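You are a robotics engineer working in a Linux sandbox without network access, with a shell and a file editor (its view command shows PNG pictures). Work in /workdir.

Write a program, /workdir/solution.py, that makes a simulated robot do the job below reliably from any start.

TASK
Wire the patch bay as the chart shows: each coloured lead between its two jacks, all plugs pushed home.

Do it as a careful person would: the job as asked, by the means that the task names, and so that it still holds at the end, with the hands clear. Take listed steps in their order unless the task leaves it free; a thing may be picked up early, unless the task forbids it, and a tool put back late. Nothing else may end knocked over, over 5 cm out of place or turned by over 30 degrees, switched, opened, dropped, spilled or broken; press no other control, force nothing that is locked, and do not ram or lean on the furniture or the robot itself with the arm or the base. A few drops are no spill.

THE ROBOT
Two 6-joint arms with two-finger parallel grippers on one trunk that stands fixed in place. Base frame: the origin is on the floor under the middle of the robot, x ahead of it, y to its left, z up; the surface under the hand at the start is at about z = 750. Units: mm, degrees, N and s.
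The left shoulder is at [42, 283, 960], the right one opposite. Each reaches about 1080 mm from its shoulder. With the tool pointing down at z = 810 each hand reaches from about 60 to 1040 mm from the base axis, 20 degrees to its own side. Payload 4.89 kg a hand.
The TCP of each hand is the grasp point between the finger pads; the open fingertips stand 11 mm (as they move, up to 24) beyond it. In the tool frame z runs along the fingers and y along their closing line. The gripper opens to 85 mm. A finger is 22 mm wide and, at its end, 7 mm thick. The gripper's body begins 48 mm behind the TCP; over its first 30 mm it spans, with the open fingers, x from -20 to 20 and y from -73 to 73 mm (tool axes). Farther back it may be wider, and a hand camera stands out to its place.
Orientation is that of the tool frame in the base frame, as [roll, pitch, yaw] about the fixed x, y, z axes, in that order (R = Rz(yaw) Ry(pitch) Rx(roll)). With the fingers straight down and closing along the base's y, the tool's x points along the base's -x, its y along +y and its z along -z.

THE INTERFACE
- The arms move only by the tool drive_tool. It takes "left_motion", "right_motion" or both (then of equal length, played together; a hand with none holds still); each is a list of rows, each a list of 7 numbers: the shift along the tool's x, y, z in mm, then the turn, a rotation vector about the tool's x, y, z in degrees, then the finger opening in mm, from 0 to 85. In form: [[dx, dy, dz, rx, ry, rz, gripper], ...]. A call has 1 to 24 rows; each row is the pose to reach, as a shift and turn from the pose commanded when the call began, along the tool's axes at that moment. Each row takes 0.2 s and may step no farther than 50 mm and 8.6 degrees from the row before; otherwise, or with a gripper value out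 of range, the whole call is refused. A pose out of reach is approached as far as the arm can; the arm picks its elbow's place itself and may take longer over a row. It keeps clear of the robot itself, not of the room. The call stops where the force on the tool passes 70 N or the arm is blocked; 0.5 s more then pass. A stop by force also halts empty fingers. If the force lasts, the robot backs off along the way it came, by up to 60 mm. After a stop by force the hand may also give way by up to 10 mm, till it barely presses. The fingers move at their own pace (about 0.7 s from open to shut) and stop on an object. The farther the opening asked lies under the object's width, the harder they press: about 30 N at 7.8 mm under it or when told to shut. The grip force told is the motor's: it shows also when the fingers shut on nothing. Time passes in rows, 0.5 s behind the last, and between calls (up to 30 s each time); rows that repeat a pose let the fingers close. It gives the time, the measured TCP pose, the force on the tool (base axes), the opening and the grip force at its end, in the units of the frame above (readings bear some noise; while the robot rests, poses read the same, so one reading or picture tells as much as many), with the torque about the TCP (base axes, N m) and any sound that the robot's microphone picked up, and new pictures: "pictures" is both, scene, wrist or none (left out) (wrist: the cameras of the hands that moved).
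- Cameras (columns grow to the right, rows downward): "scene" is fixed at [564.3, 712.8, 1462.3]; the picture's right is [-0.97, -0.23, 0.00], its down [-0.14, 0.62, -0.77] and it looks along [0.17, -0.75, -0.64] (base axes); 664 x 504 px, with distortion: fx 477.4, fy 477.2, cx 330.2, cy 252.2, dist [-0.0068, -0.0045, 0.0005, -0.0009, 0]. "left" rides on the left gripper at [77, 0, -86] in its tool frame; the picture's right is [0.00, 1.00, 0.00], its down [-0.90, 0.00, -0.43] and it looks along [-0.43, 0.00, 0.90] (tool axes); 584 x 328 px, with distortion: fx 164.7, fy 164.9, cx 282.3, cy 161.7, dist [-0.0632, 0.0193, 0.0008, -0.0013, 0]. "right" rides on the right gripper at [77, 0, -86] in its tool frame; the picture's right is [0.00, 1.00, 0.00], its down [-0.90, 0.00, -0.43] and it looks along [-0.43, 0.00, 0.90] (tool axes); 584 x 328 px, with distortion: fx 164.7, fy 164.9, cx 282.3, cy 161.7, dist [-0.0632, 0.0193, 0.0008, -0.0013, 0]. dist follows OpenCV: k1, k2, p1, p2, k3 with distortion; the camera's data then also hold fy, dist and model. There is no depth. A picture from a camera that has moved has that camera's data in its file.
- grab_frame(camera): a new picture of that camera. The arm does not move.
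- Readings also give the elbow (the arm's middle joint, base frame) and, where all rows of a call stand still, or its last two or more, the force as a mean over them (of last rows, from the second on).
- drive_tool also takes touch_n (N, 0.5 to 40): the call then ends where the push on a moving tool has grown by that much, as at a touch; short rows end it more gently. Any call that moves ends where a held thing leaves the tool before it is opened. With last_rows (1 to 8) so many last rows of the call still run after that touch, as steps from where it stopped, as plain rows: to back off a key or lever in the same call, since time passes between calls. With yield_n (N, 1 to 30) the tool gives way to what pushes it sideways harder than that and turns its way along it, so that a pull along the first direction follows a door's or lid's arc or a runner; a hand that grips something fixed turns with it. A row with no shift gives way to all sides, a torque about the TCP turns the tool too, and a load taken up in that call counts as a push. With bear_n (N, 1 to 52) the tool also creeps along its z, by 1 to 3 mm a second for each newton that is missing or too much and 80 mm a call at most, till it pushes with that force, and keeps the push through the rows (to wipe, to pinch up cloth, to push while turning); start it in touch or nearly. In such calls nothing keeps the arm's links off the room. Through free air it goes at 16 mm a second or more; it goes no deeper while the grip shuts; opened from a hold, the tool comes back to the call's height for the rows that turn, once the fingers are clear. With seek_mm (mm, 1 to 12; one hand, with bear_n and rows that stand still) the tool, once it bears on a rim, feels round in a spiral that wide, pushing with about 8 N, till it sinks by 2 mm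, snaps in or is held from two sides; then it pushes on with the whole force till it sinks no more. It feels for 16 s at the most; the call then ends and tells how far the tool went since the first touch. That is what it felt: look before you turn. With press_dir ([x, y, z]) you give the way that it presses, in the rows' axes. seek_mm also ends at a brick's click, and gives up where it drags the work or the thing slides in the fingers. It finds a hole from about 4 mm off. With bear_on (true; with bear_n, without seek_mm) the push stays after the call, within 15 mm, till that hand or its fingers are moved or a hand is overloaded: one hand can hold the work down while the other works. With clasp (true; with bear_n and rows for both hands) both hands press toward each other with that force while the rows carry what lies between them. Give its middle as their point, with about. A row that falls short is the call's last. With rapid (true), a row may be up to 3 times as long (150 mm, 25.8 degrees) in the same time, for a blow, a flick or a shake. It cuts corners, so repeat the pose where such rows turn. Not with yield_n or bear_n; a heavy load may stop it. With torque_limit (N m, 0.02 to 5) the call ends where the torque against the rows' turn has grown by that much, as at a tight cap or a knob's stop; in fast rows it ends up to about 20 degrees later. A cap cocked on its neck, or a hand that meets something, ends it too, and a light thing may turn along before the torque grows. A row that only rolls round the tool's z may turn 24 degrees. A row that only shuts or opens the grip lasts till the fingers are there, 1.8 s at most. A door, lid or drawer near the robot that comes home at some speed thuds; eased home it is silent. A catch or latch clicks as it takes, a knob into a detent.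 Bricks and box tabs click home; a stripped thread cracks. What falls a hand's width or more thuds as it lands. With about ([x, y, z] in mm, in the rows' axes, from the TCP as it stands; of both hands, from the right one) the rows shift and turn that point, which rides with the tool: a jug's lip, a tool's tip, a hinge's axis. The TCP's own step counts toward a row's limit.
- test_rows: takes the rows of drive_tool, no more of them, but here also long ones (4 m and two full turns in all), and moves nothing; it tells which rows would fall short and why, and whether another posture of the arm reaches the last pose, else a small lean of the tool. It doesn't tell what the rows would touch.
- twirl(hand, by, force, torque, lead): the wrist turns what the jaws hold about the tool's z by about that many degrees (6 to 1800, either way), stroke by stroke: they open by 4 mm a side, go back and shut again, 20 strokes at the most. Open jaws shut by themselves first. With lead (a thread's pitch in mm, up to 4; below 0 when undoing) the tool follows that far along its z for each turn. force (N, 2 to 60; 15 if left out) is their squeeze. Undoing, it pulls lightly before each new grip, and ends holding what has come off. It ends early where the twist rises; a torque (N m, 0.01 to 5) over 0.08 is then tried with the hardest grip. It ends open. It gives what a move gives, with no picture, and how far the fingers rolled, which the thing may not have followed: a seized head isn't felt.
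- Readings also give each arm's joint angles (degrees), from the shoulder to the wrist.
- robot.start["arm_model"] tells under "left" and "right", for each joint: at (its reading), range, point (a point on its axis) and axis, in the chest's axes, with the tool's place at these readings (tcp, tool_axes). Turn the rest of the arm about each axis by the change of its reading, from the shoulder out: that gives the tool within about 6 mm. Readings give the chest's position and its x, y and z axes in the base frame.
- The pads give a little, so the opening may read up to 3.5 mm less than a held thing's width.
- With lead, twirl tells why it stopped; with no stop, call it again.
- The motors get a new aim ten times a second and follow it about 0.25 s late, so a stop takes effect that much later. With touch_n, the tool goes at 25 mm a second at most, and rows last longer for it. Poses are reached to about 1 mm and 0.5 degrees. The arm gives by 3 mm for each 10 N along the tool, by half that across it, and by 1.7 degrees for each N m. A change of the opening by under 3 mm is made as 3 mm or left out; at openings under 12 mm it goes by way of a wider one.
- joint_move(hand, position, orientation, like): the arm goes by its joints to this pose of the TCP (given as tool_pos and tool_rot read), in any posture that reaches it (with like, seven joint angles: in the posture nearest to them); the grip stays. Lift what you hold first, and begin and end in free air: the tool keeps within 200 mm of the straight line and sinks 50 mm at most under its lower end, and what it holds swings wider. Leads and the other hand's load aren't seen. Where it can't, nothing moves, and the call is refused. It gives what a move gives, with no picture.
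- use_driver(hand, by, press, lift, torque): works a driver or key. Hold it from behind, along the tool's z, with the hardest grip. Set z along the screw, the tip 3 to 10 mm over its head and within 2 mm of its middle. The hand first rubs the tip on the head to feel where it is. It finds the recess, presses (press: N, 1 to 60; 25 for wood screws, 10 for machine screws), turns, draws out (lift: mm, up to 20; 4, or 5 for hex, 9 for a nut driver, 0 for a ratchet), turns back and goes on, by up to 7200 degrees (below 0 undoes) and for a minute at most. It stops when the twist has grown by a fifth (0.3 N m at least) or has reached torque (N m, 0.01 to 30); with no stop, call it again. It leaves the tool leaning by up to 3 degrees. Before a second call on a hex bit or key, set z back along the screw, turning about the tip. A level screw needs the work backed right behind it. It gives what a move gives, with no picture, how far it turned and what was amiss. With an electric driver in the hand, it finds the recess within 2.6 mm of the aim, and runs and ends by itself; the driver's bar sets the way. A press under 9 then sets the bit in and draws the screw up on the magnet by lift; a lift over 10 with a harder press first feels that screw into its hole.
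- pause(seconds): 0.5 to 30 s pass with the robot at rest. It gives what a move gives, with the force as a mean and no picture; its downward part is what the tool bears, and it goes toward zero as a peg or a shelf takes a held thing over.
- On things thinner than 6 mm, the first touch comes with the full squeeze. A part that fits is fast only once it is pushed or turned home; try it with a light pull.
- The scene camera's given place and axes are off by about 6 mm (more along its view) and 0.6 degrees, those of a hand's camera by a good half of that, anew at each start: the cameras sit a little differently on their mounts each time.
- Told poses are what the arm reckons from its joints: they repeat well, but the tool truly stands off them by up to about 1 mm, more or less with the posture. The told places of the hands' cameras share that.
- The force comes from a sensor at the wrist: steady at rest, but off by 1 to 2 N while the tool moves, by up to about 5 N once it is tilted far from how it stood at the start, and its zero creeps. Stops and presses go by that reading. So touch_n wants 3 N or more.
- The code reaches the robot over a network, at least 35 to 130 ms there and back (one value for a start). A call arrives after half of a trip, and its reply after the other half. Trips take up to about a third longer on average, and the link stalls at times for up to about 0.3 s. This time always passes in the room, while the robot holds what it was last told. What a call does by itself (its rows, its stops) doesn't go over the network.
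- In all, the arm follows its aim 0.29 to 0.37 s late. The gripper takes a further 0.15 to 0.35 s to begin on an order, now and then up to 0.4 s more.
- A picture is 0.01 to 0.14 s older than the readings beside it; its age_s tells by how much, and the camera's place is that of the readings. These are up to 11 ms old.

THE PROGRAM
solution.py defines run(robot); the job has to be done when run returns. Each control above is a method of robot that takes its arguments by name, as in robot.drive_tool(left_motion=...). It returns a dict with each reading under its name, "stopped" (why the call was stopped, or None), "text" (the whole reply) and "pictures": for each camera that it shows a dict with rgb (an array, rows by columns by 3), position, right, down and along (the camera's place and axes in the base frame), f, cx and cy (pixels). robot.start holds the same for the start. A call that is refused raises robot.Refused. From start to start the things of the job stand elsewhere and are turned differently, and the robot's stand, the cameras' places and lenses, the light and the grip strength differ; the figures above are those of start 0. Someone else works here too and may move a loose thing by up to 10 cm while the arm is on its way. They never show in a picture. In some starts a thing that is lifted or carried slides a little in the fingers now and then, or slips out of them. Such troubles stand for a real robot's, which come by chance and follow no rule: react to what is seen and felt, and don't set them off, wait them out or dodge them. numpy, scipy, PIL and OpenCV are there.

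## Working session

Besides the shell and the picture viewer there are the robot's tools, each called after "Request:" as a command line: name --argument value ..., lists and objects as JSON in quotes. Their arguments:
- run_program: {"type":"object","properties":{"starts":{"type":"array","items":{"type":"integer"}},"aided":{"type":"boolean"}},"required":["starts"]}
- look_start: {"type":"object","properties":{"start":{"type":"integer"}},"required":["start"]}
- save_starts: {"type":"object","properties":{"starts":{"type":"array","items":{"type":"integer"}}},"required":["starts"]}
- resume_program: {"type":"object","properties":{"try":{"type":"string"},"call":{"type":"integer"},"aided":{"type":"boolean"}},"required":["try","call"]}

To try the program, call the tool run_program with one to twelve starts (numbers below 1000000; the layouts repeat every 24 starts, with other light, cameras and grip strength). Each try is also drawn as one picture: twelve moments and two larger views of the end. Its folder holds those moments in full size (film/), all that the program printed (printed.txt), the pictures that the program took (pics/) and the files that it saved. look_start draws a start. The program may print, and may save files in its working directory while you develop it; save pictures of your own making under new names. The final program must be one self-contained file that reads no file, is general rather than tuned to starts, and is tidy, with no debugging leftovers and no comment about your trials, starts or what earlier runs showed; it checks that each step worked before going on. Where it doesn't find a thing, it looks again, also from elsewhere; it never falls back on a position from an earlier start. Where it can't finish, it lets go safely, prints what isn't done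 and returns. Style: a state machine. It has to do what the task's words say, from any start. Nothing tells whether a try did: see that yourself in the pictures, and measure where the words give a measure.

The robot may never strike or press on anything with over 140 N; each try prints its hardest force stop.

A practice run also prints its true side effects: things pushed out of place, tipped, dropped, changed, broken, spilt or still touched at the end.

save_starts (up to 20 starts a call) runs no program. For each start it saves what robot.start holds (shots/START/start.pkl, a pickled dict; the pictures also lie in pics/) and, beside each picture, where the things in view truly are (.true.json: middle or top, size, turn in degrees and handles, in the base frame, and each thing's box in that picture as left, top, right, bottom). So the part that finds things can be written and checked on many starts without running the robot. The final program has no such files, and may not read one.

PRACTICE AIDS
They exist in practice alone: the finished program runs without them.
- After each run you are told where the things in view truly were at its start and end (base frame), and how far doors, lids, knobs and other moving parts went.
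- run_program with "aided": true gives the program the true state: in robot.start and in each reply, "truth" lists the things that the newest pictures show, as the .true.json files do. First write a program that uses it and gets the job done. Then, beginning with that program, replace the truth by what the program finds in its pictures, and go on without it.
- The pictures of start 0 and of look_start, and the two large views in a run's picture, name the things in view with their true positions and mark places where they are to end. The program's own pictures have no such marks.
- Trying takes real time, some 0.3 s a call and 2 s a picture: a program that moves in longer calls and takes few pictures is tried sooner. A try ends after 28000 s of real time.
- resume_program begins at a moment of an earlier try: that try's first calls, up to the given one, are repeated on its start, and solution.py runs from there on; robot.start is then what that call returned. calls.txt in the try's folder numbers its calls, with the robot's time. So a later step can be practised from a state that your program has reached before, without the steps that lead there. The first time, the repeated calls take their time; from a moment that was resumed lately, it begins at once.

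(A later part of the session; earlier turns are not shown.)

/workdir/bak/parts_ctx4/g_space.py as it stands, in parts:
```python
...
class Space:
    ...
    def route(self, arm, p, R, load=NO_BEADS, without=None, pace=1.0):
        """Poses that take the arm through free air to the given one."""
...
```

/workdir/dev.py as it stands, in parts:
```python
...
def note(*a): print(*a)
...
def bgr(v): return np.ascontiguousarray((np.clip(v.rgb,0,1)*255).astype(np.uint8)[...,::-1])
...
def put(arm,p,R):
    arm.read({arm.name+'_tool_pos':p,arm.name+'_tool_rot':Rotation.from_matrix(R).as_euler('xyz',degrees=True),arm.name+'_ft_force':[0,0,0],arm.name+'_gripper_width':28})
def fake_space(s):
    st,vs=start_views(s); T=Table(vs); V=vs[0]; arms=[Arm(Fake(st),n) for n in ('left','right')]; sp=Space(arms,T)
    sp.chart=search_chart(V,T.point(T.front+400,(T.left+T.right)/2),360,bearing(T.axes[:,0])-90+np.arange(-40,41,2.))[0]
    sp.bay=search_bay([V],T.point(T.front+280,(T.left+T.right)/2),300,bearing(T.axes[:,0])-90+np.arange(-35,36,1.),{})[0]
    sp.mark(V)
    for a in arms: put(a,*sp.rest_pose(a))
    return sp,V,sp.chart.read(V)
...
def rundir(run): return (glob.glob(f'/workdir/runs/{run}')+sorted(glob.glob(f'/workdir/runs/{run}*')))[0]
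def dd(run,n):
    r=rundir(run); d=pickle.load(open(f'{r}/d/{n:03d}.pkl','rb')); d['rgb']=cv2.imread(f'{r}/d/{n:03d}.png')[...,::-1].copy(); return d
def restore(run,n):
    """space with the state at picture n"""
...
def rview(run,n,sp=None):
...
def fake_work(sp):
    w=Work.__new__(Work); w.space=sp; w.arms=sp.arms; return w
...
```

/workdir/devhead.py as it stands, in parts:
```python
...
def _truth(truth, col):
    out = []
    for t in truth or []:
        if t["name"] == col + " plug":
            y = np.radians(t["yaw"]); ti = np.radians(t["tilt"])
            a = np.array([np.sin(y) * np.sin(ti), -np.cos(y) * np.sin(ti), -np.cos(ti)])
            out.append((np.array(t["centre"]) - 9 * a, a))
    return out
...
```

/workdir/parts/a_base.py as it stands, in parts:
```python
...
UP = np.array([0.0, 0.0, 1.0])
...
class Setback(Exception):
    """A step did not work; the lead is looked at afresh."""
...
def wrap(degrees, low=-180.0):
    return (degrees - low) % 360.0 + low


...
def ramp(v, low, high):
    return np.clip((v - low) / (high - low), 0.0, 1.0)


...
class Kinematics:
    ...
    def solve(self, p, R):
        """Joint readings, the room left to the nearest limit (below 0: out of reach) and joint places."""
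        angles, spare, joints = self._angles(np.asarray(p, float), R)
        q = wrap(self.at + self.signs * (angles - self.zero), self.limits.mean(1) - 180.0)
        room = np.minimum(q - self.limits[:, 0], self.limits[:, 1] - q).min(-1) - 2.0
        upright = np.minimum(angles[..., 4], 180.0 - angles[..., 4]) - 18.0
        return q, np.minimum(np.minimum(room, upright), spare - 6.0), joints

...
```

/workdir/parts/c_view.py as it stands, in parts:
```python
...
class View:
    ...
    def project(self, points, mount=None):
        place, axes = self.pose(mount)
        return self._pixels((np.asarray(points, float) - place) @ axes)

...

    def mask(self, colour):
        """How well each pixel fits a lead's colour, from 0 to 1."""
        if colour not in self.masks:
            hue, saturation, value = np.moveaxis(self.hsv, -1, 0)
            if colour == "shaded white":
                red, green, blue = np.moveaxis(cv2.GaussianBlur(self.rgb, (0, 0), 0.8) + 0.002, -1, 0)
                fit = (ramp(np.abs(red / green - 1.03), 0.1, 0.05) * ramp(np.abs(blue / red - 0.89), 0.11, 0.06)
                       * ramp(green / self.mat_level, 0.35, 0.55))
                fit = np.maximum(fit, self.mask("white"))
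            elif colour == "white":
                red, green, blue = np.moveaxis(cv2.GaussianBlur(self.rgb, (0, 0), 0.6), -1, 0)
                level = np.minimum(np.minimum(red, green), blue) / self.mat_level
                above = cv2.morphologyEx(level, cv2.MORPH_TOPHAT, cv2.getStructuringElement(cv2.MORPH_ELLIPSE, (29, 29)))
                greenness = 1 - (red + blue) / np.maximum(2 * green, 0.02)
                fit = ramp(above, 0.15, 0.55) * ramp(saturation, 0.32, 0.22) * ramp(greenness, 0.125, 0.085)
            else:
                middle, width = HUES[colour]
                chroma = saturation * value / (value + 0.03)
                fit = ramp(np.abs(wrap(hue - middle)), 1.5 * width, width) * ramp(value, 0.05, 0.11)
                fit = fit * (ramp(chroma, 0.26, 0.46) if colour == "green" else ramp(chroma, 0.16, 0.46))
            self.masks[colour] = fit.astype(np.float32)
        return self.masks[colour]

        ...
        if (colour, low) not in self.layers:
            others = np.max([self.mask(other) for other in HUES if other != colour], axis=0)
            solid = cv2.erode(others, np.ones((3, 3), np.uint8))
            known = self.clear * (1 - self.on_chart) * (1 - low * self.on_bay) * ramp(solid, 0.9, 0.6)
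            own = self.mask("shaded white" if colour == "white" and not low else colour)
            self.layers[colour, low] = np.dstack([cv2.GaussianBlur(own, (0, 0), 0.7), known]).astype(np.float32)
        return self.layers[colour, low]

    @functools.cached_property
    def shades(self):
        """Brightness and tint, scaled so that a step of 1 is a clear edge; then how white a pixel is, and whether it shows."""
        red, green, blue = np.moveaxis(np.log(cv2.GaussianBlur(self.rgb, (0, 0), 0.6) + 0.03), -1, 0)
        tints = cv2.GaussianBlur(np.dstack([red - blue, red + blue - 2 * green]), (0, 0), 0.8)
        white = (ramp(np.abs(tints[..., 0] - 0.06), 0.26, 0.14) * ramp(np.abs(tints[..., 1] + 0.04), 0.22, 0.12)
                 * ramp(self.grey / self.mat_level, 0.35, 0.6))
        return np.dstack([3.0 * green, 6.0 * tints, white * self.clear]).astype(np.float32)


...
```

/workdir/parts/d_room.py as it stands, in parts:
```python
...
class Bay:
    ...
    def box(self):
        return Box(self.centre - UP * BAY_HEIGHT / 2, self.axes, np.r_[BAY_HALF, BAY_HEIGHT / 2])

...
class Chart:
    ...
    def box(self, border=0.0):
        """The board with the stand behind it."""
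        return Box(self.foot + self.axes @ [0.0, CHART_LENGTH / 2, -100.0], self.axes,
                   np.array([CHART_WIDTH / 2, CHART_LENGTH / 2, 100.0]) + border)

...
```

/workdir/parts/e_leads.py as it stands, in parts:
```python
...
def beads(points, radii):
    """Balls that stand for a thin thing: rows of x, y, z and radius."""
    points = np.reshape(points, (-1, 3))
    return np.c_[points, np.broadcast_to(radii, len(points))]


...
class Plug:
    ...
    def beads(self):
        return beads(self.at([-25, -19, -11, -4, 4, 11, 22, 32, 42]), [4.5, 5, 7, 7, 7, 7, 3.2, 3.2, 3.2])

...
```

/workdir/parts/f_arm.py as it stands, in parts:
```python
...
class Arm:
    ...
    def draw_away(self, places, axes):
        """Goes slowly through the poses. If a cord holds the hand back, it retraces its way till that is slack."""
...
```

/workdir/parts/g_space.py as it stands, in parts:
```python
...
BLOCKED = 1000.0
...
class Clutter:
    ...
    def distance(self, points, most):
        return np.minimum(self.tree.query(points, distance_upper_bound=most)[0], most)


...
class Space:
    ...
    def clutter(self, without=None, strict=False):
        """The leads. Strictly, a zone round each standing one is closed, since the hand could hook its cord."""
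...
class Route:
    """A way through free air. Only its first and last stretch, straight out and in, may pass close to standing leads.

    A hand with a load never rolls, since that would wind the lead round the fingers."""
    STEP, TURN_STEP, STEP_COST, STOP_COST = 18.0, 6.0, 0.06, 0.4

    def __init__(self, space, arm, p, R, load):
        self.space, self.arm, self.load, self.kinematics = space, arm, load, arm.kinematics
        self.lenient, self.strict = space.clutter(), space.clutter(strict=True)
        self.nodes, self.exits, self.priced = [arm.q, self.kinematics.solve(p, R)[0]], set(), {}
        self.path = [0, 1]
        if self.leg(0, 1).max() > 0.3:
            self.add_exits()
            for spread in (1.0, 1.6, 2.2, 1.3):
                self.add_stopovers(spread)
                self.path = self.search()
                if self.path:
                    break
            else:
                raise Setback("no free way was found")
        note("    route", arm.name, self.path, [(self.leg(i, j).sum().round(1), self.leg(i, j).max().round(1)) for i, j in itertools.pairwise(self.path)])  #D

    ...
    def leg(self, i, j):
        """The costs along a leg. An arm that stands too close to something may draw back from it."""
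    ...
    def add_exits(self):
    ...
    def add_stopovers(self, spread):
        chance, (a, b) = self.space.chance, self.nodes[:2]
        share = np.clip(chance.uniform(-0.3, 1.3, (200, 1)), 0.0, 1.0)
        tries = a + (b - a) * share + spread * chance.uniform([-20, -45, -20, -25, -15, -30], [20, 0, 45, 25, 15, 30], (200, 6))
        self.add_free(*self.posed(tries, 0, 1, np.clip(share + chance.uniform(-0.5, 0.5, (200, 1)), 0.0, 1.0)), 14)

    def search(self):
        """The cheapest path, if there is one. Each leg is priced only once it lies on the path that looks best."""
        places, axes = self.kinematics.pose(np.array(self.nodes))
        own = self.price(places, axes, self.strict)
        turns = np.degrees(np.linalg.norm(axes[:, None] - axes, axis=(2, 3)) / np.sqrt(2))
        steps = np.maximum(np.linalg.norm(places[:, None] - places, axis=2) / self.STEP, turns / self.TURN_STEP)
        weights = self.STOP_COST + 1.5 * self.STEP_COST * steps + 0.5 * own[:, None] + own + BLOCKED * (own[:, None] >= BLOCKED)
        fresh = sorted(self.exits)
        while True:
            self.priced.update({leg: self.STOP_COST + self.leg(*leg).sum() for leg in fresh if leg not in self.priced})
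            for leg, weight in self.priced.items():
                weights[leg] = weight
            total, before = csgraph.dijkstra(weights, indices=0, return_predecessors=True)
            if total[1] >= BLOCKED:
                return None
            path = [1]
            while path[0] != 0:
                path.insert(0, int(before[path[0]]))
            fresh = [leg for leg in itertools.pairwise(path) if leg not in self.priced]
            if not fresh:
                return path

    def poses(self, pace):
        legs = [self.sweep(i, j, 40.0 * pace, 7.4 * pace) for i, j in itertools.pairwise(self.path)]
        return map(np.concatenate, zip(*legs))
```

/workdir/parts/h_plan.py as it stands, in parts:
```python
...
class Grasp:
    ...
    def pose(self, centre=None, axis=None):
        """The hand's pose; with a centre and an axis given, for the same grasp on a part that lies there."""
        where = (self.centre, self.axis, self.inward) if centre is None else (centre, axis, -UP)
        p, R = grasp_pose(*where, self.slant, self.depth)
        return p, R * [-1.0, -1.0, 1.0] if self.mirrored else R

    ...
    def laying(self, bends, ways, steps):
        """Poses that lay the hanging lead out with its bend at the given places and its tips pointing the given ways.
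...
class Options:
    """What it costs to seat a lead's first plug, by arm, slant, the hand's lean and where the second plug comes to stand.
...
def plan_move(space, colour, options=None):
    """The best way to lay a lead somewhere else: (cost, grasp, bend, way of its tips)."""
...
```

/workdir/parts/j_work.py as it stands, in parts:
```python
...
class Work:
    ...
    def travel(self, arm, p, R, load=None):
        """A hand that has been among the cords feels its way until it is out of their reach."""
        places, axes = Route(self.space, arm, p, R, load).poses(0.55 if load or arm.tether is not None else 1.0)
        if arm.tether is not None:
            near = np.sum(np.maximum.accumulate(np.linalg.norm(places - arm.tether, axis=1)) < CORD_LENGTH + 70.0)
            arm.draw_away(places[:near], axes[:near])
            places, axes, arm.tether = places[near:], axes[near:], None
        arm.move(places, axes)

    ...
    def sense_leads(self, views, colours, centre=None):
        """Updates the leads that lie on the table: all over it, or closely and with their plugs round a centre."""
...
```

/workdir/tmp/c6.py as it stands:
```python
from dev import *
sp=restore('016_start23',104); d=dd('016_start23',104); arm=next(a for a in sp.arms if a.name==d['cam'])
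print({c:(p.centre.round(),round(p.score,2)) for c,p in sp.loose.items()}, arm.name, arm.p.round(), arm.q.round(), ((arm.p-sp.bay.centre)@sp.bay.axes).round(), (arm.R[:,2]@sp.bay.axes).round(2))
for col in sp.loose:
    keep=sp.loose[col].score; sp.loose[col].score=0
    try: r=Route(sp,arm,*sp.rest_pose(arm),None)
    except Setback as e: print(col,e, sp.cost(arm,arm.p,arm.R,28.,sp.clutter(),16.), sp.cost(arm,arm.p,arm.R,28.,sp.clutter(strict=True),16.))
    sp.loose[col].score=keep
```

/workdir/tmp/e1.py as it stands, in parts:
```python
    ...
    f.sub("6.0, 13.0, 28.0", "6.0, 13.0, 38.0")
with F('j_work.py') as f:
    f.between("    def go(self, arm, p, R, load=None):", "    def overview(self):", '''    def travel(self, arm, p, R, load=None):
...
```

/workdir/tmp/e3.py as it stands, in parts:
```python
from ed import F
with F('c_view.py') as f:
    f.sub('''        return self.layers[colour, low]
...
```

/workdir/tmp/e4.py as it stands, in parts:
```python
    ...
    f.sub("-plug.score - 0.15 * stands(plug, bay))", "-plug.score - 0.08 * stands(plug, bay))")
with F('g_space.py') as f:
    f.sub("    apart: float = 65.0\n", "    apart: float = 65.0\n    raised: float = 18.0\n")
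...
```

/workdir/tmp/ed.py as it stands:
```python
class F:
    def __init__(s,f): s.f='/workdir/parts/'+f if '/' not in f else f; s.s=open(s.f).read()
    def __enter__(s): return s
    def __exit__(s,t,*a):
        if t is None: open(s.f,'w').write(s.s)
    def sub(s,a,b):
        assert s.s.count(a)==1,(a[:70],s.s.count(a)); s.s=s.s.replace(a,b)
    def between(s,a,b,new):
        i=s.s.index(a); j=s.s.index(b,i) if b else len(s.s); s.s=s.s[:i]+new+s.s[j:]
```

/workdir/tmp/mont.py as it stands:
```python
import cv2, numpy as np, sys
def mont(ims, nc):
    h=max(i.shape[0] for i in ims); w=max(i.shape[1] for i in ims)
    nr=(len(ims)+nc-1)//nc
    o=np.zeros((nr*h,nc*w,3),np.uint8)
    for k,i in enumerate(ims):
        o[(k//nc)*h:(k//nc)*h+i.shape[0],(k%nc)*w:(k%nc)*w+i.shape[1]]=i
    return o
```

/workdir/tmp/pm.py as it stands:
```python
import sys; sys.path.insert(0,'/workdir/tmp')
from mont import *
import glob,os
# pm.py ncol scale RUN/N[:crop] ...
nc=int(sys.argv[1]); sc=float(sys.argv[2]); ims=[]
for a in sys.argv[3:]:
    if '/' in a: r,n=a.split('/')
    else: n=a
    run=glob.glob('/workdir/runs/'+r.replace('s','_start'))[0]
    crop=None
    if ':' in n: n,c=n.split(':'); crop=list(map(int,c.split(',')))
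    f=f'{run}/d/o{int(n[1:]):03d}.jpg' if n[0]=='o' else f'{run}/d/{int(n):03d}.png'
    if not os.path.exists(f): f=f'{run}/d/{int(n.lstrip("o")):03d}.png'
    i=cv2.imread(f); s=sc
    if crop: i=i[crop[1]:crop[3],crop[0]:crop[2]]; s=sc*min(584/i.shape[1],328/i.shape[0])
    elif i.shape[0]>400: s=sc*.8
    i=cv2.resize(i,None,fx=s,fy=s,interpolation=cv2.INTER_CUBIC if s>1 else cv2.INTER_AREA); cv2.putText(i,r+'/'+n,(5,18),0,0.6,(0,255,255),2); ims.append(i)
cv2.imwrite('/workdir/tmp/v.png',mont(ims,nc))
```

View /workdir/tmp/v.png

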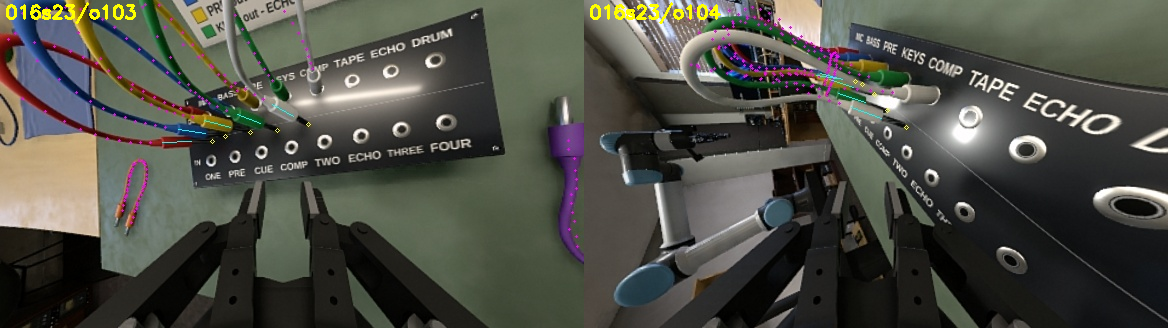

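```bash
cd /workdir/tmp && cat > e6.py <<'EOF'
from ed import F
with F('g_space.py') as f:
    f.between('        self.path = [0, 1]\n', '        note("    route"', '''        self.path, self.daring = [0, 1], False
        if self.leg(0, 1).max() > 0.3:
            self.add_exits()
            self.path = self.explore((1.0, 1.6, 2.2, 1.3))
        if not self.path:
            self.daring = True
            self.path = self.explore((0.5, 1.0, 1.6))
        if not self.path:
            raise Setback("no free way was found")
''')
    f.sub('''    def search(self):''','''    def explore(self, spreads):
        for spread in spreads:
            self.add_stopovers(spread)
            if self.daring:
                self.exits = {leg for node in range(2, len(self.nodes)) for leg in ((0, node), (node, 1), (0, 1))}
                self.priced = {leg: cost for leg, cost in self.priced.items() if cost < BLOCKED}
            path = self.search()
            if path:
                return path
        return None

    def search(self):''')
    f.sub('''note("    route", arm.name,''','''note("    route", "DARING" * self.daring, arm.name,''')
    f.sub('''    A hand with a load never rolls''','''    If there is no such way, a daring one is taken, whose first and last stretch may lead anywhere.
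    A hand with a load never rolls''')
with F('j_work.py') as f:
    f.sub('''        places, axes = Route(self.space, arm, p, R, load).poses(0.55 if load or arm.tether is not None else 1.0)
        if arm.tether is not None:
''','''        route = Route(self.space, arm, p, R, load)
        places, axes = route.poses(0.55 if load or route.daring or arm.tether is not None else 1.0)
        if route.daring:
            arm.tether = arm.p
            arm.draw_away(places, axes)
            places, axes, arm.tether = places[:0], axes[:0], None
        elif arm.tether is not None:
''')
EOF
python3 e6.py; cd ..; cat >> tmp/c6.py <<'EOF'
sp=restore('016_start15',31); 
cost,g,bend,way=plan_move(sp,'blue',Options(sp,'blue',(0,1),[])); print(cost,g.slant,g.centre.round(),bend.round())
p,R=g.pose(); put(g.arm,p+30*UP,R); g.arm.width=4; del sp.lying['blue']; P,A=g.laying(bend,way,20)
print(sp.cost(g.arm,g.arm.p,g.arm.R,14.,sp.clutter(),16.,g.load), g.arm.q.round(), g.arm.kinematics.solve(P[0],A[0])[0].round())
for up in (30,60,100,200,260): print(up, sp.cost(g.arm,p+up*UP,R,14.,sp.clutter(),16.).round(), sp.cost(g.arm,p+up*UP,R,14.,sp.clutter(strict=True),16.,g.load).round())
try: Route(sp,g.arm,P[0],A[0],g.load)
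except Setback as e: print(e)
EOF
./py tmp/c6.py | tail -9; python3 tmp/pm.py 2 1 016s15/o30 31
```

```text
    route DARING right [0, 1] [(1.9, 0.1)]
25.937887401995788 42 [ 649. -544.  772.] [ 663. -149.  757.]
4.511413149328669 [ -12.   40.  124.  203.  120. -149.] [  42.   39.   84.  163.  120. -149.]
30 4.0 7.0
60 6.0 9.0
100 1114.0 1117.0
200 1127.0 1128.0
260 1128.0 1131.0
    route  right [0, 4, 22, 11, 1] [(8.4, 2.9), (0.2, 0.1), (1.7, 0.1), (0.7, 0.5)]
```

View /workdir/tmp/v.png

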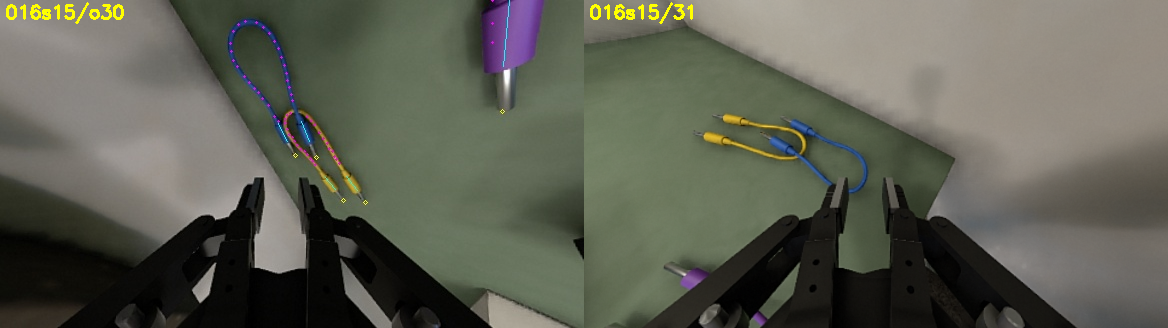

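```bash
cd /workdir && tmp/lg2 016_start13 80 102 130; grep -h STOPPED runs/016_start13/log.txt | cut -c1-230 | head -3; cat > tmp/c2.py <<'EOF'
from dev import *
ims=[]
sp=restore('016_start13',86); m=sp.lying['white'].middle
for n in (1,82,87,97):
    v=rview('016_start13',n)
    if v.camera.name!='scene': print(n,'not scene'); continue
    c=v.project(m).astype(int); im=bgr(v)[max(c[1]-45,0):c[1]+45,max(c[0]-60,0):c[0]+60]; ims.append(cv2.resize(im,(292,219),interpolation=cv2.INTER_CUBIC))
while len(ims)<4: ims.append(ims[-1]*0)
b=[cv2.imread(rundir('016_start13')+f'/d/{n}') for n in ('o085.jpg','086.png')]
cv2.imwrite('tmp/v.png',np.vstack([np.hstack(ims),np.hstack(b)]))
EOF
./py tmp/c2.py
```

```text
 | p80 2nd [-27, -35, 26, 0.82, [0.45, -0.09
c327 p81 find_lead white | p84 direct 1000.0 least 0.9 2 plugs None | p84 move 2.5
c333 p84 move_lead white | p84 grasp white left plug 70 False 0.1 [937. 141. 757.] to [ 712. -231. 757.] 90 | p85 last look [-0.6 0.3 0. ] 0.2 1.01 1.0 | TRUE along 1.0 off [-0.7 -1.1 0. ] ang 2.7 | p85 width 13.9 26.7 [0.3 0.2 0.3] [-0.8 1.7 -0.2] | p86 SETBACK the arm fell short | p86 SETBACK the arm fell short | p86 SETBACK the arm fell short | p86 STOPPED stopped in row 2 (left hand): the force on the tool passed its limit at 74 N (the readings are from after the stop); the c | p86 SETBACK stopped in row 2 (left hand): the force on the tool passed its limit at 74 N (the readings are from after the stop); the c | p86 <thud']
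c350 p87 check_second blue | p91 2nd [-48, -92, 1, 0.85, [0.24, -0.67
c360 p92 check_second red | p92 STOPPED stopped in row 19 (left hand): the force on the tool passed its limit at 71 N (the readings are from after the stop); the  | p92 SETBACK stopped in row 19 (left hand): the force on the tool passed its limit at 71 N (the readings are from after the stop); the 
c363 p93 find_lead white | p93 STOPPED stopped in row 15 (left hand): the force on the tool passed its limit at 103 N (the readings are from after the stop); the | p93 SETBACK stopped in row 15 (left hand): the force on the tool passed its limit at 103 N (the readings are from after the stop); the
c366 p94 find_lead white | p95 STOPPED stopped in row 11 (left hand): the force on the tool passed its limit at 70 N (the readings are from after the stop); the  | p95 SETBACK stopped in row 11 (left hand): the force on the tool passed its limit at 70 N (the readings are from after the stop); the 
c371 p96 find_lead white | p97 STOPPED stopped in row 4 (right hand): the force on the tool passed its limit at 85 N (the readings are from after the stop); the  | p97 SETBACK stopped in row 4 (right hand): the force on the tool passed its limit at 85 N (the readings are from after the stop); the 
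c376 p98 find_lead white | p98 STOPPED stopped in row 15 (left hand): the force on the tool passed its limit at 70 N (the readings are from after the stop); the  | p98 SETBACK stopped in row 15 (left hand): the force on the tool passed its limit at 70 N (the readings are from after the stop); the  | p98 ABORT | p101 END real 828
[ 745.8 c345 p86]     STOPPED stopped in row 2 (left hand): the force on the tool passed its limit at 74 N (the readings are from after the stop); the commanded pose is now the measured one
[ 783.2 c361 p92]     STOPPED stopped in row 19 (left hand): the force on the tool passed its limit at 71 N (the readings are from after the stop); the commanded pose is now the measured one
[ 792.1 c364 p93]     STOPPED stopped in row 15 (left hand): the force on the tool passed its limit at 103 N (the readings are from after the stop); the commanded pose is now the measured oneTraceback (most recent call last):
  File "/workdir/tmp/c2.py", line 3, in <module>
    sp=restore('016_start13',86); m=sp.lying['white'].middle
                                    ~~~~~~~~^^^^^^^^^
KeyError: 'white'
```

View /workdir/tmp/v.png

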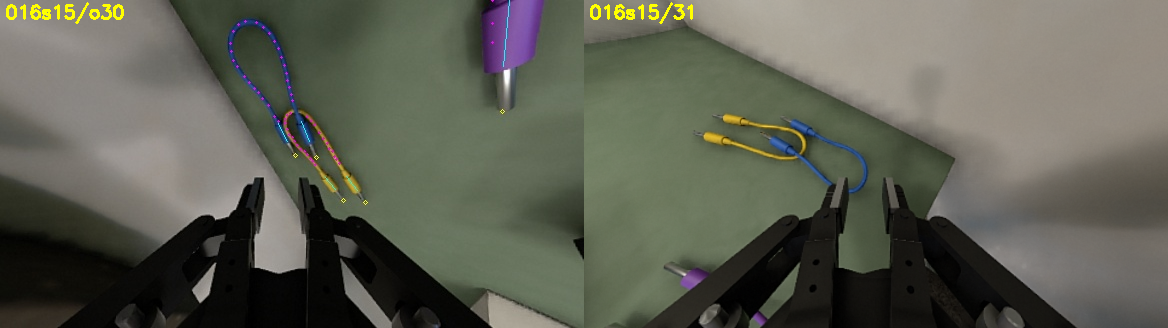

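```bash
cd /workdir && sed -i "s/restore('016_start13',86)/restore('016_start13',85)/; s/(1,82,87,97)/(1,81,87,96)/; s/('o085.jpg','086.png')/('o084.jpg','085.png')/" tmp/c2.py && ./py tmp/c2.py
```

```text
(no output)
```

View /workdir/tmp/v.png

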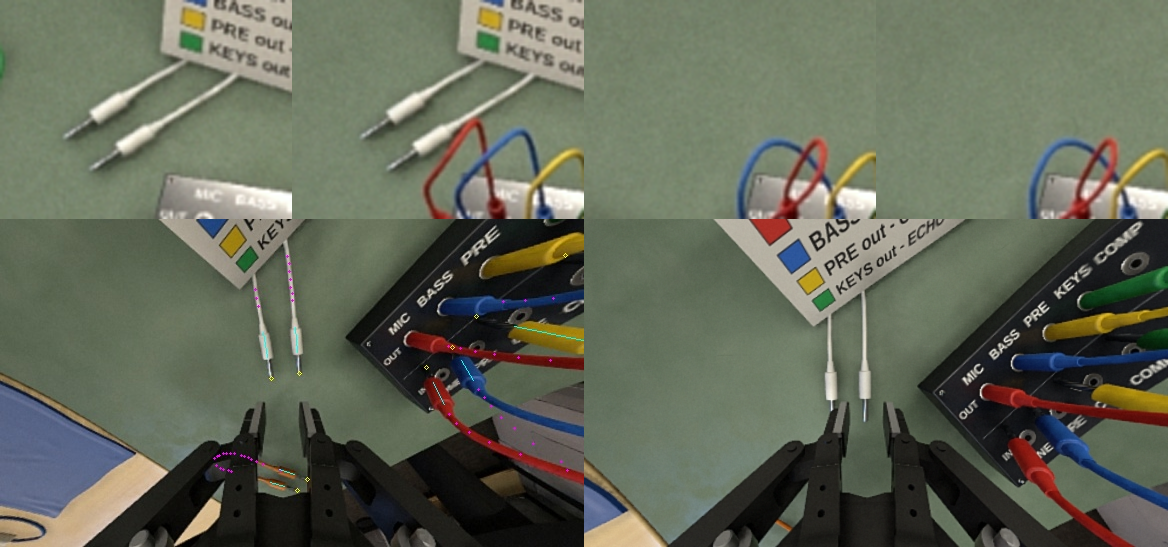

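```bash
cd /workdir && grep -h "fixtures: chart" runs/016_start13/log.txt | tail -7 | cut -c1-90; cat > tmp/c2.py <<'EOF'
from dev import *
hits=[]
for s in range(24):
    sp,V,wiring=fake_space(s); w=fake_work(sp); w.sense_leads([V],list(W))
    o=[]
    for c in W:
        if c not in sp.lying: o.append(c+':missing'); continue
        b=sp.lying[c].beads[:,:3]; d=sp.chart.box().distance(b).min(); e=sp.bay.box().distance(b).min()
        if d<25: o.append(f'{c}:chart {d:.0f} n{len(b)}'); hits.append((s,c,V,b.mean(0)))
        if e<10: o.append(f'{c}:bay {e:.0f} n{len(b)}')
    if o: print(s,*o)
ims=[]
for s,c,V,m in hits[:8]:
    p=V.project(m).astype(int); im=cv2.resize(bgr(V)[max(p[1]-45,0):p[1]+45,max(p[0]-60,0):p[0]+60],(292,219),interpolation=cv2.INTER_CUBIC); cv2.putText(im,f'{s} {c}',(5,210),0,.6,(0,255,255),2); ims.append(im)
while len(ims)<8: ims.append(ims[-1]*0)
b=[cv2.resize(cv2.imread(rundir('016_start13')+f'/d/{n}')[30:400],(584,325)) for n in ('087.png','099.png')]
cv2.imwrite('tmp/v.png',np.vstack([np.hstack(ims[:4]),np.hstack(ims[4:]),np.hstack(b)]))
EOF
./py tmp/c2.py
```

```text
[ 696.5 c327 p81]    fixtures: chart [1035.  -54.  750.] -87.7 0.732
[ 754.8 c350 p87]    fixtures: chart [753. -33. 750.] -55.7 0.297
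[ 777.6 c360 p92]    fixtures: chart [ 819. -135.  750.] -61.7 0.251
[ 787.6 c363 p93]    fixtures: chart [801. -99. 750.] -61.7 0.25
[ 795.7 c366 p94]    fixtures: chart [714.  45. 750.] -57.7 0.257
[ 807.1 c371 p96]    fixtures: chart [ 822. -135.  750.] -61.7 0.269
[ 818.7 c376 p98]    fixtures: chart [ 822. -135.  750.] -61.7 0.27
0 purple:missing
2 white:chart 23 n40
4 red:missing
5 red:bay 7 n36
13 white:chart 23 n18
21 purple:missing
```

View /workdir/tmp/v.png

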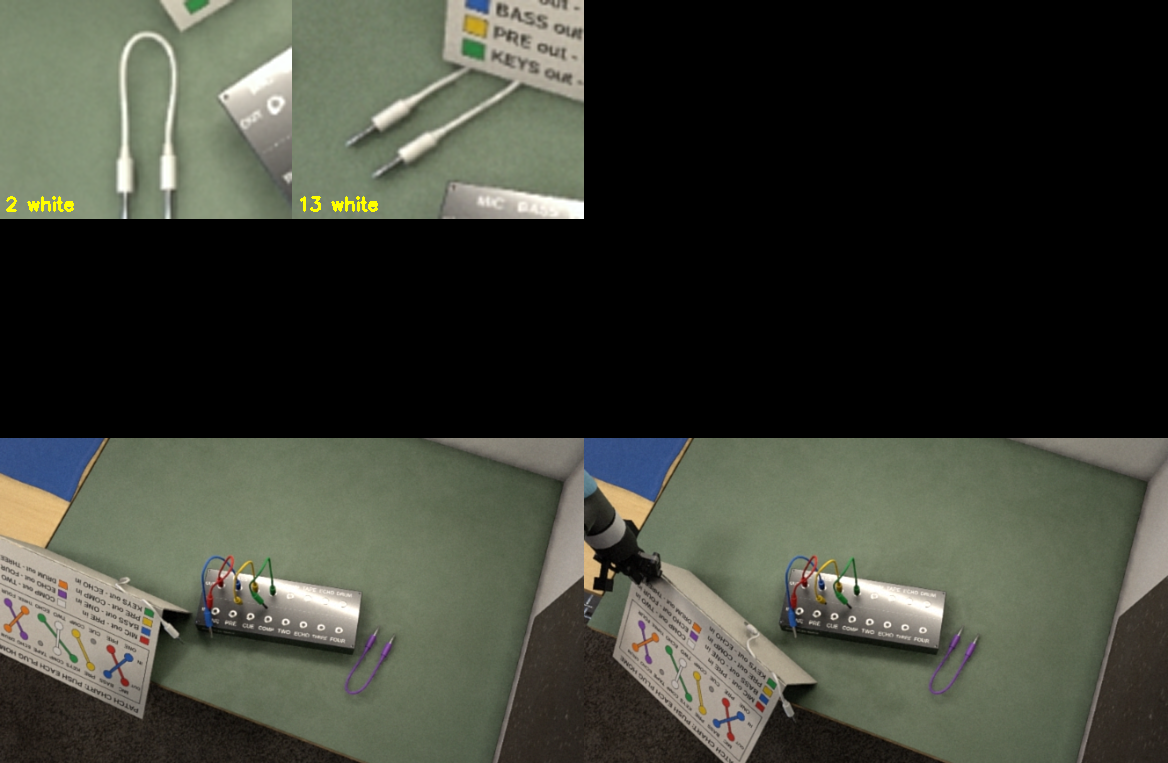

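```bash
cd /workdir && tmp/lg2 016_start8 40 70 100; python3 tmp/pm.py 2 1 016s8/o42 o43 o55 o56
```

```text
c146 p40 find_lead yellow | p43 direct 1000.0 least 2.7 0 plugs None | p43 move inf
c152 p43 clear_neighbour yellow | p46 SETBACK the lead cannot be taken hold of
c160 p47 find_lead yellow | p50 direct 1000.0 least 2.7 0 plugs None | p50 move inf
c166 p50 clear_neighbour yellow | p53 SETBACK the lead cannot be taken hold of
c174 p54 find_lead yellow | p56 SETBACK the yellow lead is not where it was
c181 p57 find_lead yellow | p59 SETBACK the yellow lead is not where it was
c188 p60 find_lead yellow | p62 SETBACK the yellow lead is not where it was
c195 p63 find_lead yellow | p66 direct 1000.0 least 2.7 0 plugs None | p66 move inf
c201 p66 clear_neighbour yellow | p69 SETBACK the lead cannot be taken hold of
c209 p70 find_lead yellow
```

View /workdir/tmp/v.png

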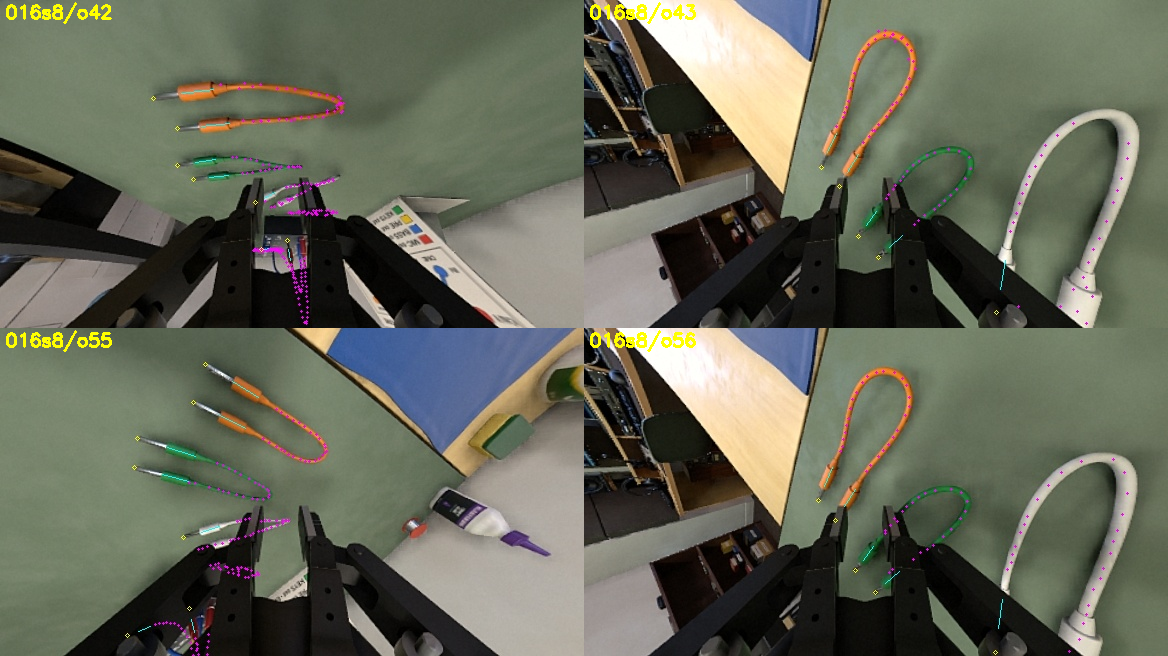

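```bash
cd /workdir && cat > tmp/c2.py <<'EOF'
from dev import *
ims=[]
for run,n in (('016_start8',40),('016_start20',40)):
    sp=restore(run,n+1); 
    while dd(run,n)['cam']!='scene': n-=1
    v=rview(run,n,sp); print(run,n,v.camera.gain,[(c,a.round(2)) for c,a in _truth(v.truth,'yellow')][:1], {c:(l.middle.round().tolist(),len(l.beads)) for c,l in sp.lying.items()})
    im=bgr(v); m=np.dstack([v.mask('red'),v.mask('yellow'),v.mask('orange')])
    ims.append(np.vstack([im[60:400,40:624],(255*m[60:400,40:624]).astype(np.uint8)]))
cv2.imwrite('tmp/v.png',np.hstack(ims))
EOF
./py tmp/c2.py; tmp/lg2 016_start20 38 52 100
```

```text
 | p39 peck 0 0 7.1 | p39 <snap']
c161 p41 check_second blue | p44 2nd [-26, -46, 25, 0.92, [0.42, -0.06
c169 p45 find_lead yellow | p47 SETBACK the yellow lead is not where it was
c175 p48 find_lead yellow | p51 direct 2.4 least 0.6 2 plugs ('right', 45, 1.8, -90, (0.619631318195617, 240.0))
c181 p51 take_first yellow | p52 last look [0.1 0.1 0. ] 0.2 0.89 1.0 | TRUE along 2.7 off [-0.9 -1.5 0. ] ang 3.7 | p52 width 14.1 27.0 [-0.5 -0. -0.1] [1.9 2. 1.6]
c188 p52 bring_first yellowTraceback (most recent call last):
  File "/workdir/tmp/c2.py", line 6, in <module>
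    v=rview(run,n,sp); print(run,n,v.camera.gain,[(c,a.round(2)) for c,a in _truth(v.truth,'yellow')][:1], {c:(l.middle.round().tolist(),len(l.beads)) for c,l in sp.lying.items()})
                                                                            ^^^^^^
NameError: name '_truth' is not defined
```

View /workdir/tmp/v.png

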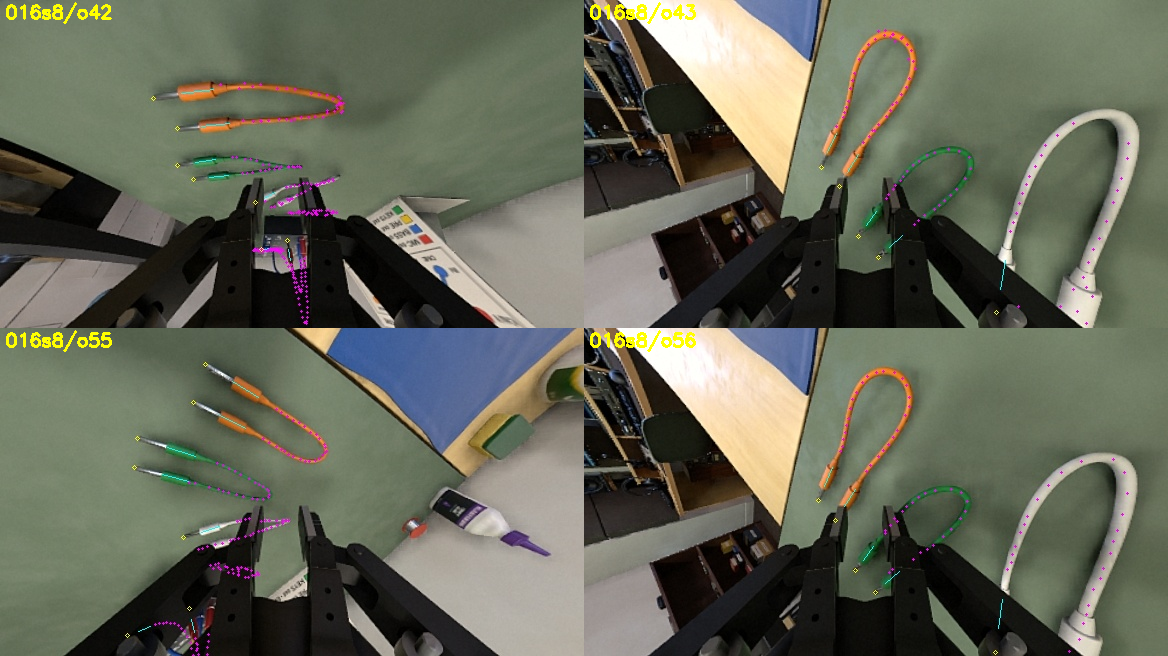

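```bash
cd /workdir && echo "true_plugs=_truth" >> dev.py && sed -i "s/_truth(v.truth/true_plugs(v.truth/; s/('016_start20',40)/('016_start20',45)/" tmp/c2.py && ./py tmp/c2.py
```

```text
016_start8 40 [0.9905367 1.        1.0005882] [(array([ 935.97574886, -316.23200503,  757.15707166]), array([ 0.22, -0.97, -0.02]))] {'yellow': ([916.0, 393.0, 757.0], 51), 'green': ([873.0, 305.0, 757.0], 33), 'purple': ([718.0, -353.0, 757.0], 35), 'orange': ([914.0, 397.0, 757.0], 33), 'white': ([932.0, 169.0, 757.0], 70)}
016_start20 45 [1.0593522 1.        0.9176262] [(array([ 972.20577137, -407.5       ,  757.        ]), array([ 0.87, -0.5 , -0.  ]))] {'yellow': ([1015.0, 373.0, 757.0], 42), 'green': ([916.0, 305.0, 757.0], 33), 'purple': ([875.0, -353.0, 757.0], 9), 'orange': ([1009.0, 375.0, 757.0], 36), 'white': ([893.0, 196.0, 757.0], 41)}
```

View /workdir/tmp/v.png

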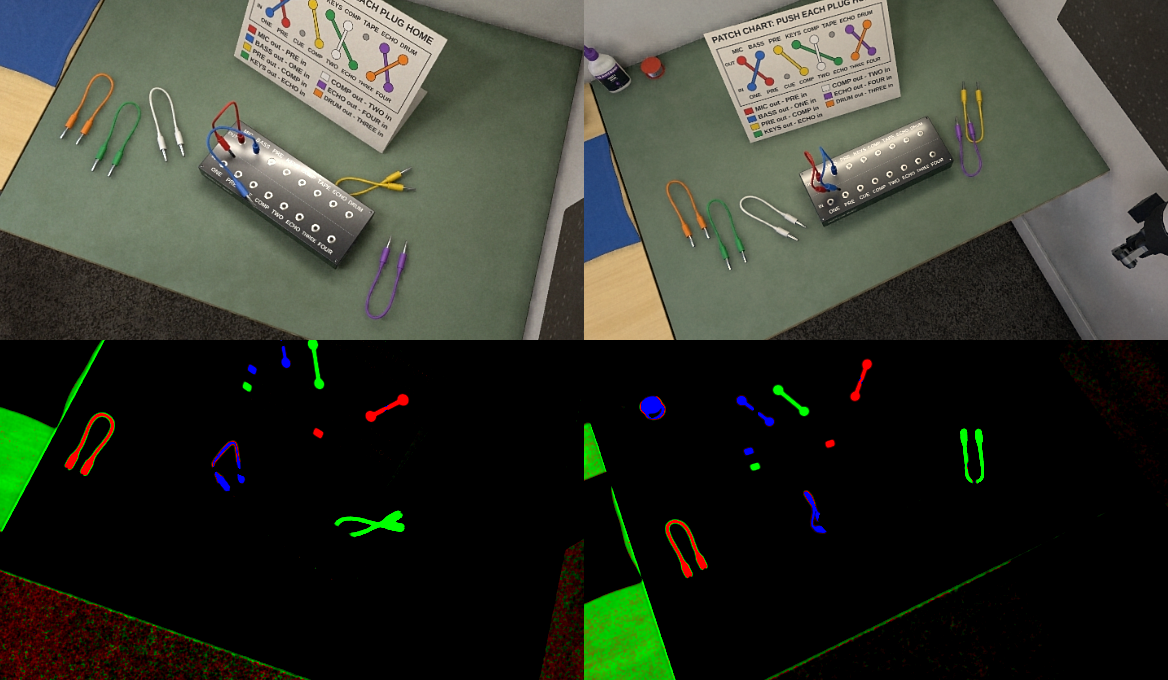

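```bash
cd /workdir && cat > tmp/c7.py <<'EOF'
from dev import *
bad=0
for s in range(24):
    sp,V,wiring=fake_space(s); w=fake_work(sp); w.sense_leads([V],list(W)); o=[]
    if wiring!=W and wiring and {k:sorted(v) for k,v in wiring.items()}!=W: o.append('WIRING')
    if not wiring: o.append('unread')
    for c in W:
        if c not in sp.lying: o.append(c+':missing'); continue
        n=len(sp.lying[c].beads)
        if not 24<n<48: o.append(f'{c}:{n}')
        for e in sp.lying:
            if e<c and np.linalg.norm(sp.lying[e].middle-sp.lying[c].middle)<20: o.append(f'{c}={e}')
    if o: print(s,*o,end=' | ')
for run,n in (('016_start8',40),('016_start20',45)):
    sp=restore(run,n); sp.lying={}; v=rview(run,n,sp); fake_work(sp).sense_leads([v],['yellow','orange']); print({c:(l.middle.round().tolist(),len(l.beads)) for c,l in sp.lying.items()})
EOF
./py tmp/c7.py; for c in yellow orange; do ./py tmp/b7.py $c 3 016 | tail -1; done; cd tmp; cat > e6.py <<'EOF'
from ed import F
with F('c_view.py') as f:
    f.sub('''                fit = ramp(np.abs(wrap(hue - middle)), 1.5 * width, width) * ramp(value, 0.05, 0.11)''','''                off = np.maximum(np.abs(wrap(hue - middle)), np.abs(wrap(self.core_hue - middle)))
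                fit = ramp(off, 1.5 * width, width) * ramp(value, 0.05, 0.11)''')
    f.sub('''    def mask(self, colour):''','''    @functools.cached_property
    def core_hue(self):
        """The hue of the most vivid pixels nearby; the blurred edge of one lead may have the hue of another."""
        weight = (self.hsv[..., 1:2] * self.hsv[..., 2:] ** 0.5) ** 5 + 1e-7
        vivid = cv2.GaussianBlur(self.rgb * weight, (0, 0), 1.0) / cv2.GaussianBlur(weight, (0, 0), 1.0)[..., None]
        return cv2.cvtColor(vivid, cv2.COLOR_RGB2HSV)[..., 0]

    def mask(self, colour):''')
EOF
python3 e6.py; cd ..; echo; ./py tmp/c7.py;  for c in yellow orange; do ./py tmp/b7.py $c 3 016 | tail -1; done
```

```text
0 red=orange blue:6 yellow:18 purple:missing orange:53 | 2 red=orange purple:11 | 4 red:missing blue:11 | 6 red=orange green:18 | 7 orange:24 | 9 purple:23 | 10 yellow=orange purple:23 | 12 yellow:17 | 13 white:18 | 14 yellow=orange | 16 purple:19 | 18 blue:15 yellow:14 purple:9 | 19 purple:21 | 20 red:12 purple:17 | 21 blue:18 yellow:86 purple:missing | 22 purple:11 | 23 blue:15 | {'yellow': ([916.0, 393.0, 757.0], 51), 'orange': ([914.0, 397.0, 757.0], 33)}
{'yellow': ([1015.0, 373.0, 757.0], 42), 'orange': ([1009.0, 375.0, 757.0], 36)}
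n 17 median [2.92 2.32 0.74] bad 4 tilt>7 2

0 blue:6 yellow:missing purple:missing | 2 yellow:23 green:14 purple:11 orange:24 | 4 red:missing blue:11 | 6 green:18 | 7 orange:24 | 9 purple:23 | 10 yellow:19 purple:23 | 12 yellow:17 | 13 white:18 | 14 yellow:missing | 16 purple:19 | 18 blue:15 yellow:14 purple:9 | 19 purple:21 | 20 red:12 purple:17 | 21 blue:18 purple:missing | 22 purple:11 | 23 blue:15 | {'yellow': ([923.0, -251.0, 757.0], 19), 'orange': ([914.0, 397.0, 757.0], 33)}
{'yellow': ([900.0, -393.0, 757.0], 30), 'orange': ([1009.0, 375.0, 757.0], 36)}
n 17 median [2.92 2.39 0.74] bad 4 tilt>7 3
numpy/_core/fromnumeric.py:3860: RuntimeWarning: Mean of empty slice.
  return _methods._mean(a, axis=axis, dtype=dtype,
numpy/_core/_methods.py:144: RuntimeWarning: invalid value encountered in scalar divide
  ret = ret.dtype.type(ret / rcount)
Traceback (most recent call last):
  File "/workdir/tmp/b7.py", line 28, in <module>
    errs=np.array(errs); print('n',len(errs),'median',np.median(errs,0).round(2),'bad',(errs[:,0]>4).sum(),'tilt>7',(errs[:,1]>7).sum())
                                                                                        ~~~~^^^^^
IndexError: too many indices for array: array is 1-dimensional, but 2 were indexed
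numpy/_core/fromnumeric.py:3860: RuntimeWarning: Mean of empty slice.
  return _methods._mean(a, axis=axis, dtype=dtype,
numpy/_core/_methods.py:144: RuntimeWarning: invalid value encountered in scalar divide
  ret = ret.dtype.type(ret / rcount)
Traceback (most recent call last):
  File "/workdir/tmp/b7.py", line 28, in <module>
    errs=np.array(errs); print('n',len(errs),'median',np.median(errs,0).round(2),'bad',(errs[:,0]>4).sum(),'tilt>7',(errs[:,1]>7).sum())
                                                                                        ~~~~^^^^^
IndexError: too many indices for array: array is 1-dimensional, but 2 were indexed
```

```bash
cd /workdir && tmp/lg2 016_start1 55 110 75 | sed 's/| p[0-9]* last look[^|]*|[^|]*//; s/| p[0-9]* width[^|]*//' | head -24
```

```text
 | p58 2nd [-17, -39, 25, 0.82, [0.39, 0.03
c218 p59 find_lead green | p62 direct 1000.0 least 0.6 2 plugs None | p62 move 5.4
c224 p62 move_lead green | p62 grasp green left cord 242 72 True 3.1 [936. 348. 778.] to [743. 5. 757.] 10 
c236 p64 find_lead green | p67 direct 7.2 least 0.6 2 plugs ('right', 35, 6.6, -83, (0.5901281642968738, 2 | p67 move 4.6
c242 p67 move_lead green | p67 grasp green left cord 242 70 False 3.5 [735. 37. 763.] to [743. -35. 757.]  
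c254 p69 find_lead green | p72 direct 1000.0 least 0.6 2 plugs None | p72 move 3.9
c260 p72 move_lead green | p72 grasp green left cord 238 70 False 3.0 [718. 4. 781.] to [718. 2. 757.] 90 
c272 p74 find_lead green | p77 direct 1.1 least 0.6 2 plugs ('right', 35, 0.5, -90, (0.5901281642968738, 2
c278 p77 take_first green 
c285 p78 bring_first green | p79 SETBACK the lead does not hang freely
c299 p81 find_lead green | p84 direct 4.2 least 0.6 2 plugs ('right', 35, 3.6, -90, (0.5901281642968738, 2
c305 p84 take_first green 
c313 p85 bring_first green | p86 SETBACK the lead does not hang freely
c328 p88 find_lead green | p91 direct 5.6 least 0.6 2 plugs ('right', 35, 5, -90, (0.5901281642968738, 225
c334 p91 take_first green 
c343 p92 bring_first green | p93 SETBACK the lead does not hang freely
c357 p95 find_lead green | p98 direct 8.5 least 0.6 2 plugs ('right', 45, 8, -90, (0.5631588430986233, 225
c363 p98 take_first green 
c372 p99 bring_first green | p100 SETBACK the lead does not hang freely
c386 p102 find_lead green | p105 direct 1000.0 least 0.6 2 plugs None | p105 move 4.5
c392 p105 move_lead green | p105 grasp green left cord 239 70 False 3.6 [659. -4. 775.] to [693. 1. 757.] 90 
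c408 p107 find_lead green | p110 direct 3.7 least 0.6 2 plugs ('right', 35, 3.1, -90, (0.5901281642968738, 2
c414 p110 take_first green
```

```bash
cd /workdir && cat > tmp/cr.py <<'EOF'
from dev import *
# cr.py colour ncol run/n ... : crops round a lead
col=sys.argv[1]; nc=int(sys.argv[2]); ims=[]; run=None
for a in sys.argv[3:]:
    if '/' in a: run,a=a.split('/'); run=run.replace('s','_start')
    v=rview(run,int(a)); m=v.mask(col)*v.clear
    L=v.d['lying'].get(col)
    if L is not None: p=v.project(np.concatenate([L[0][:,:3]]+[[c] for c,_ in L[1]])); c=(p.min(0)+p.max(0))/2; h=max(np.ptp(p,axis=0).max()*.75,35)
    else: c=np.array([284,150.]); h=130
    im=cv2.getRectSubPix(bgr(v),(int(2*h),int(2*h)),tuple(map(float,c))); S=1168//nc
    im=cv2.resize((255*(im/255.)**.75).astype(np.uint8),(S,S),interpolation=cv2.INTER_CUBIC); cv2.putText(im,a,(3,15),0,.5,(0,255,255),1); ims.append(im)
while len(ims)%nc: ims.append(ims[0]*0)
cv2.imwrite('/workdir/tmp/v.png',np.vstack([np.hstack(ims[i:i+nc]) for i in range(0,len(ims),nc)]))
EOF
./py tmp/cr.py green 5 016s1/61 62 66 67 71 72 76 79 83 86
```

```text
(no output)
```

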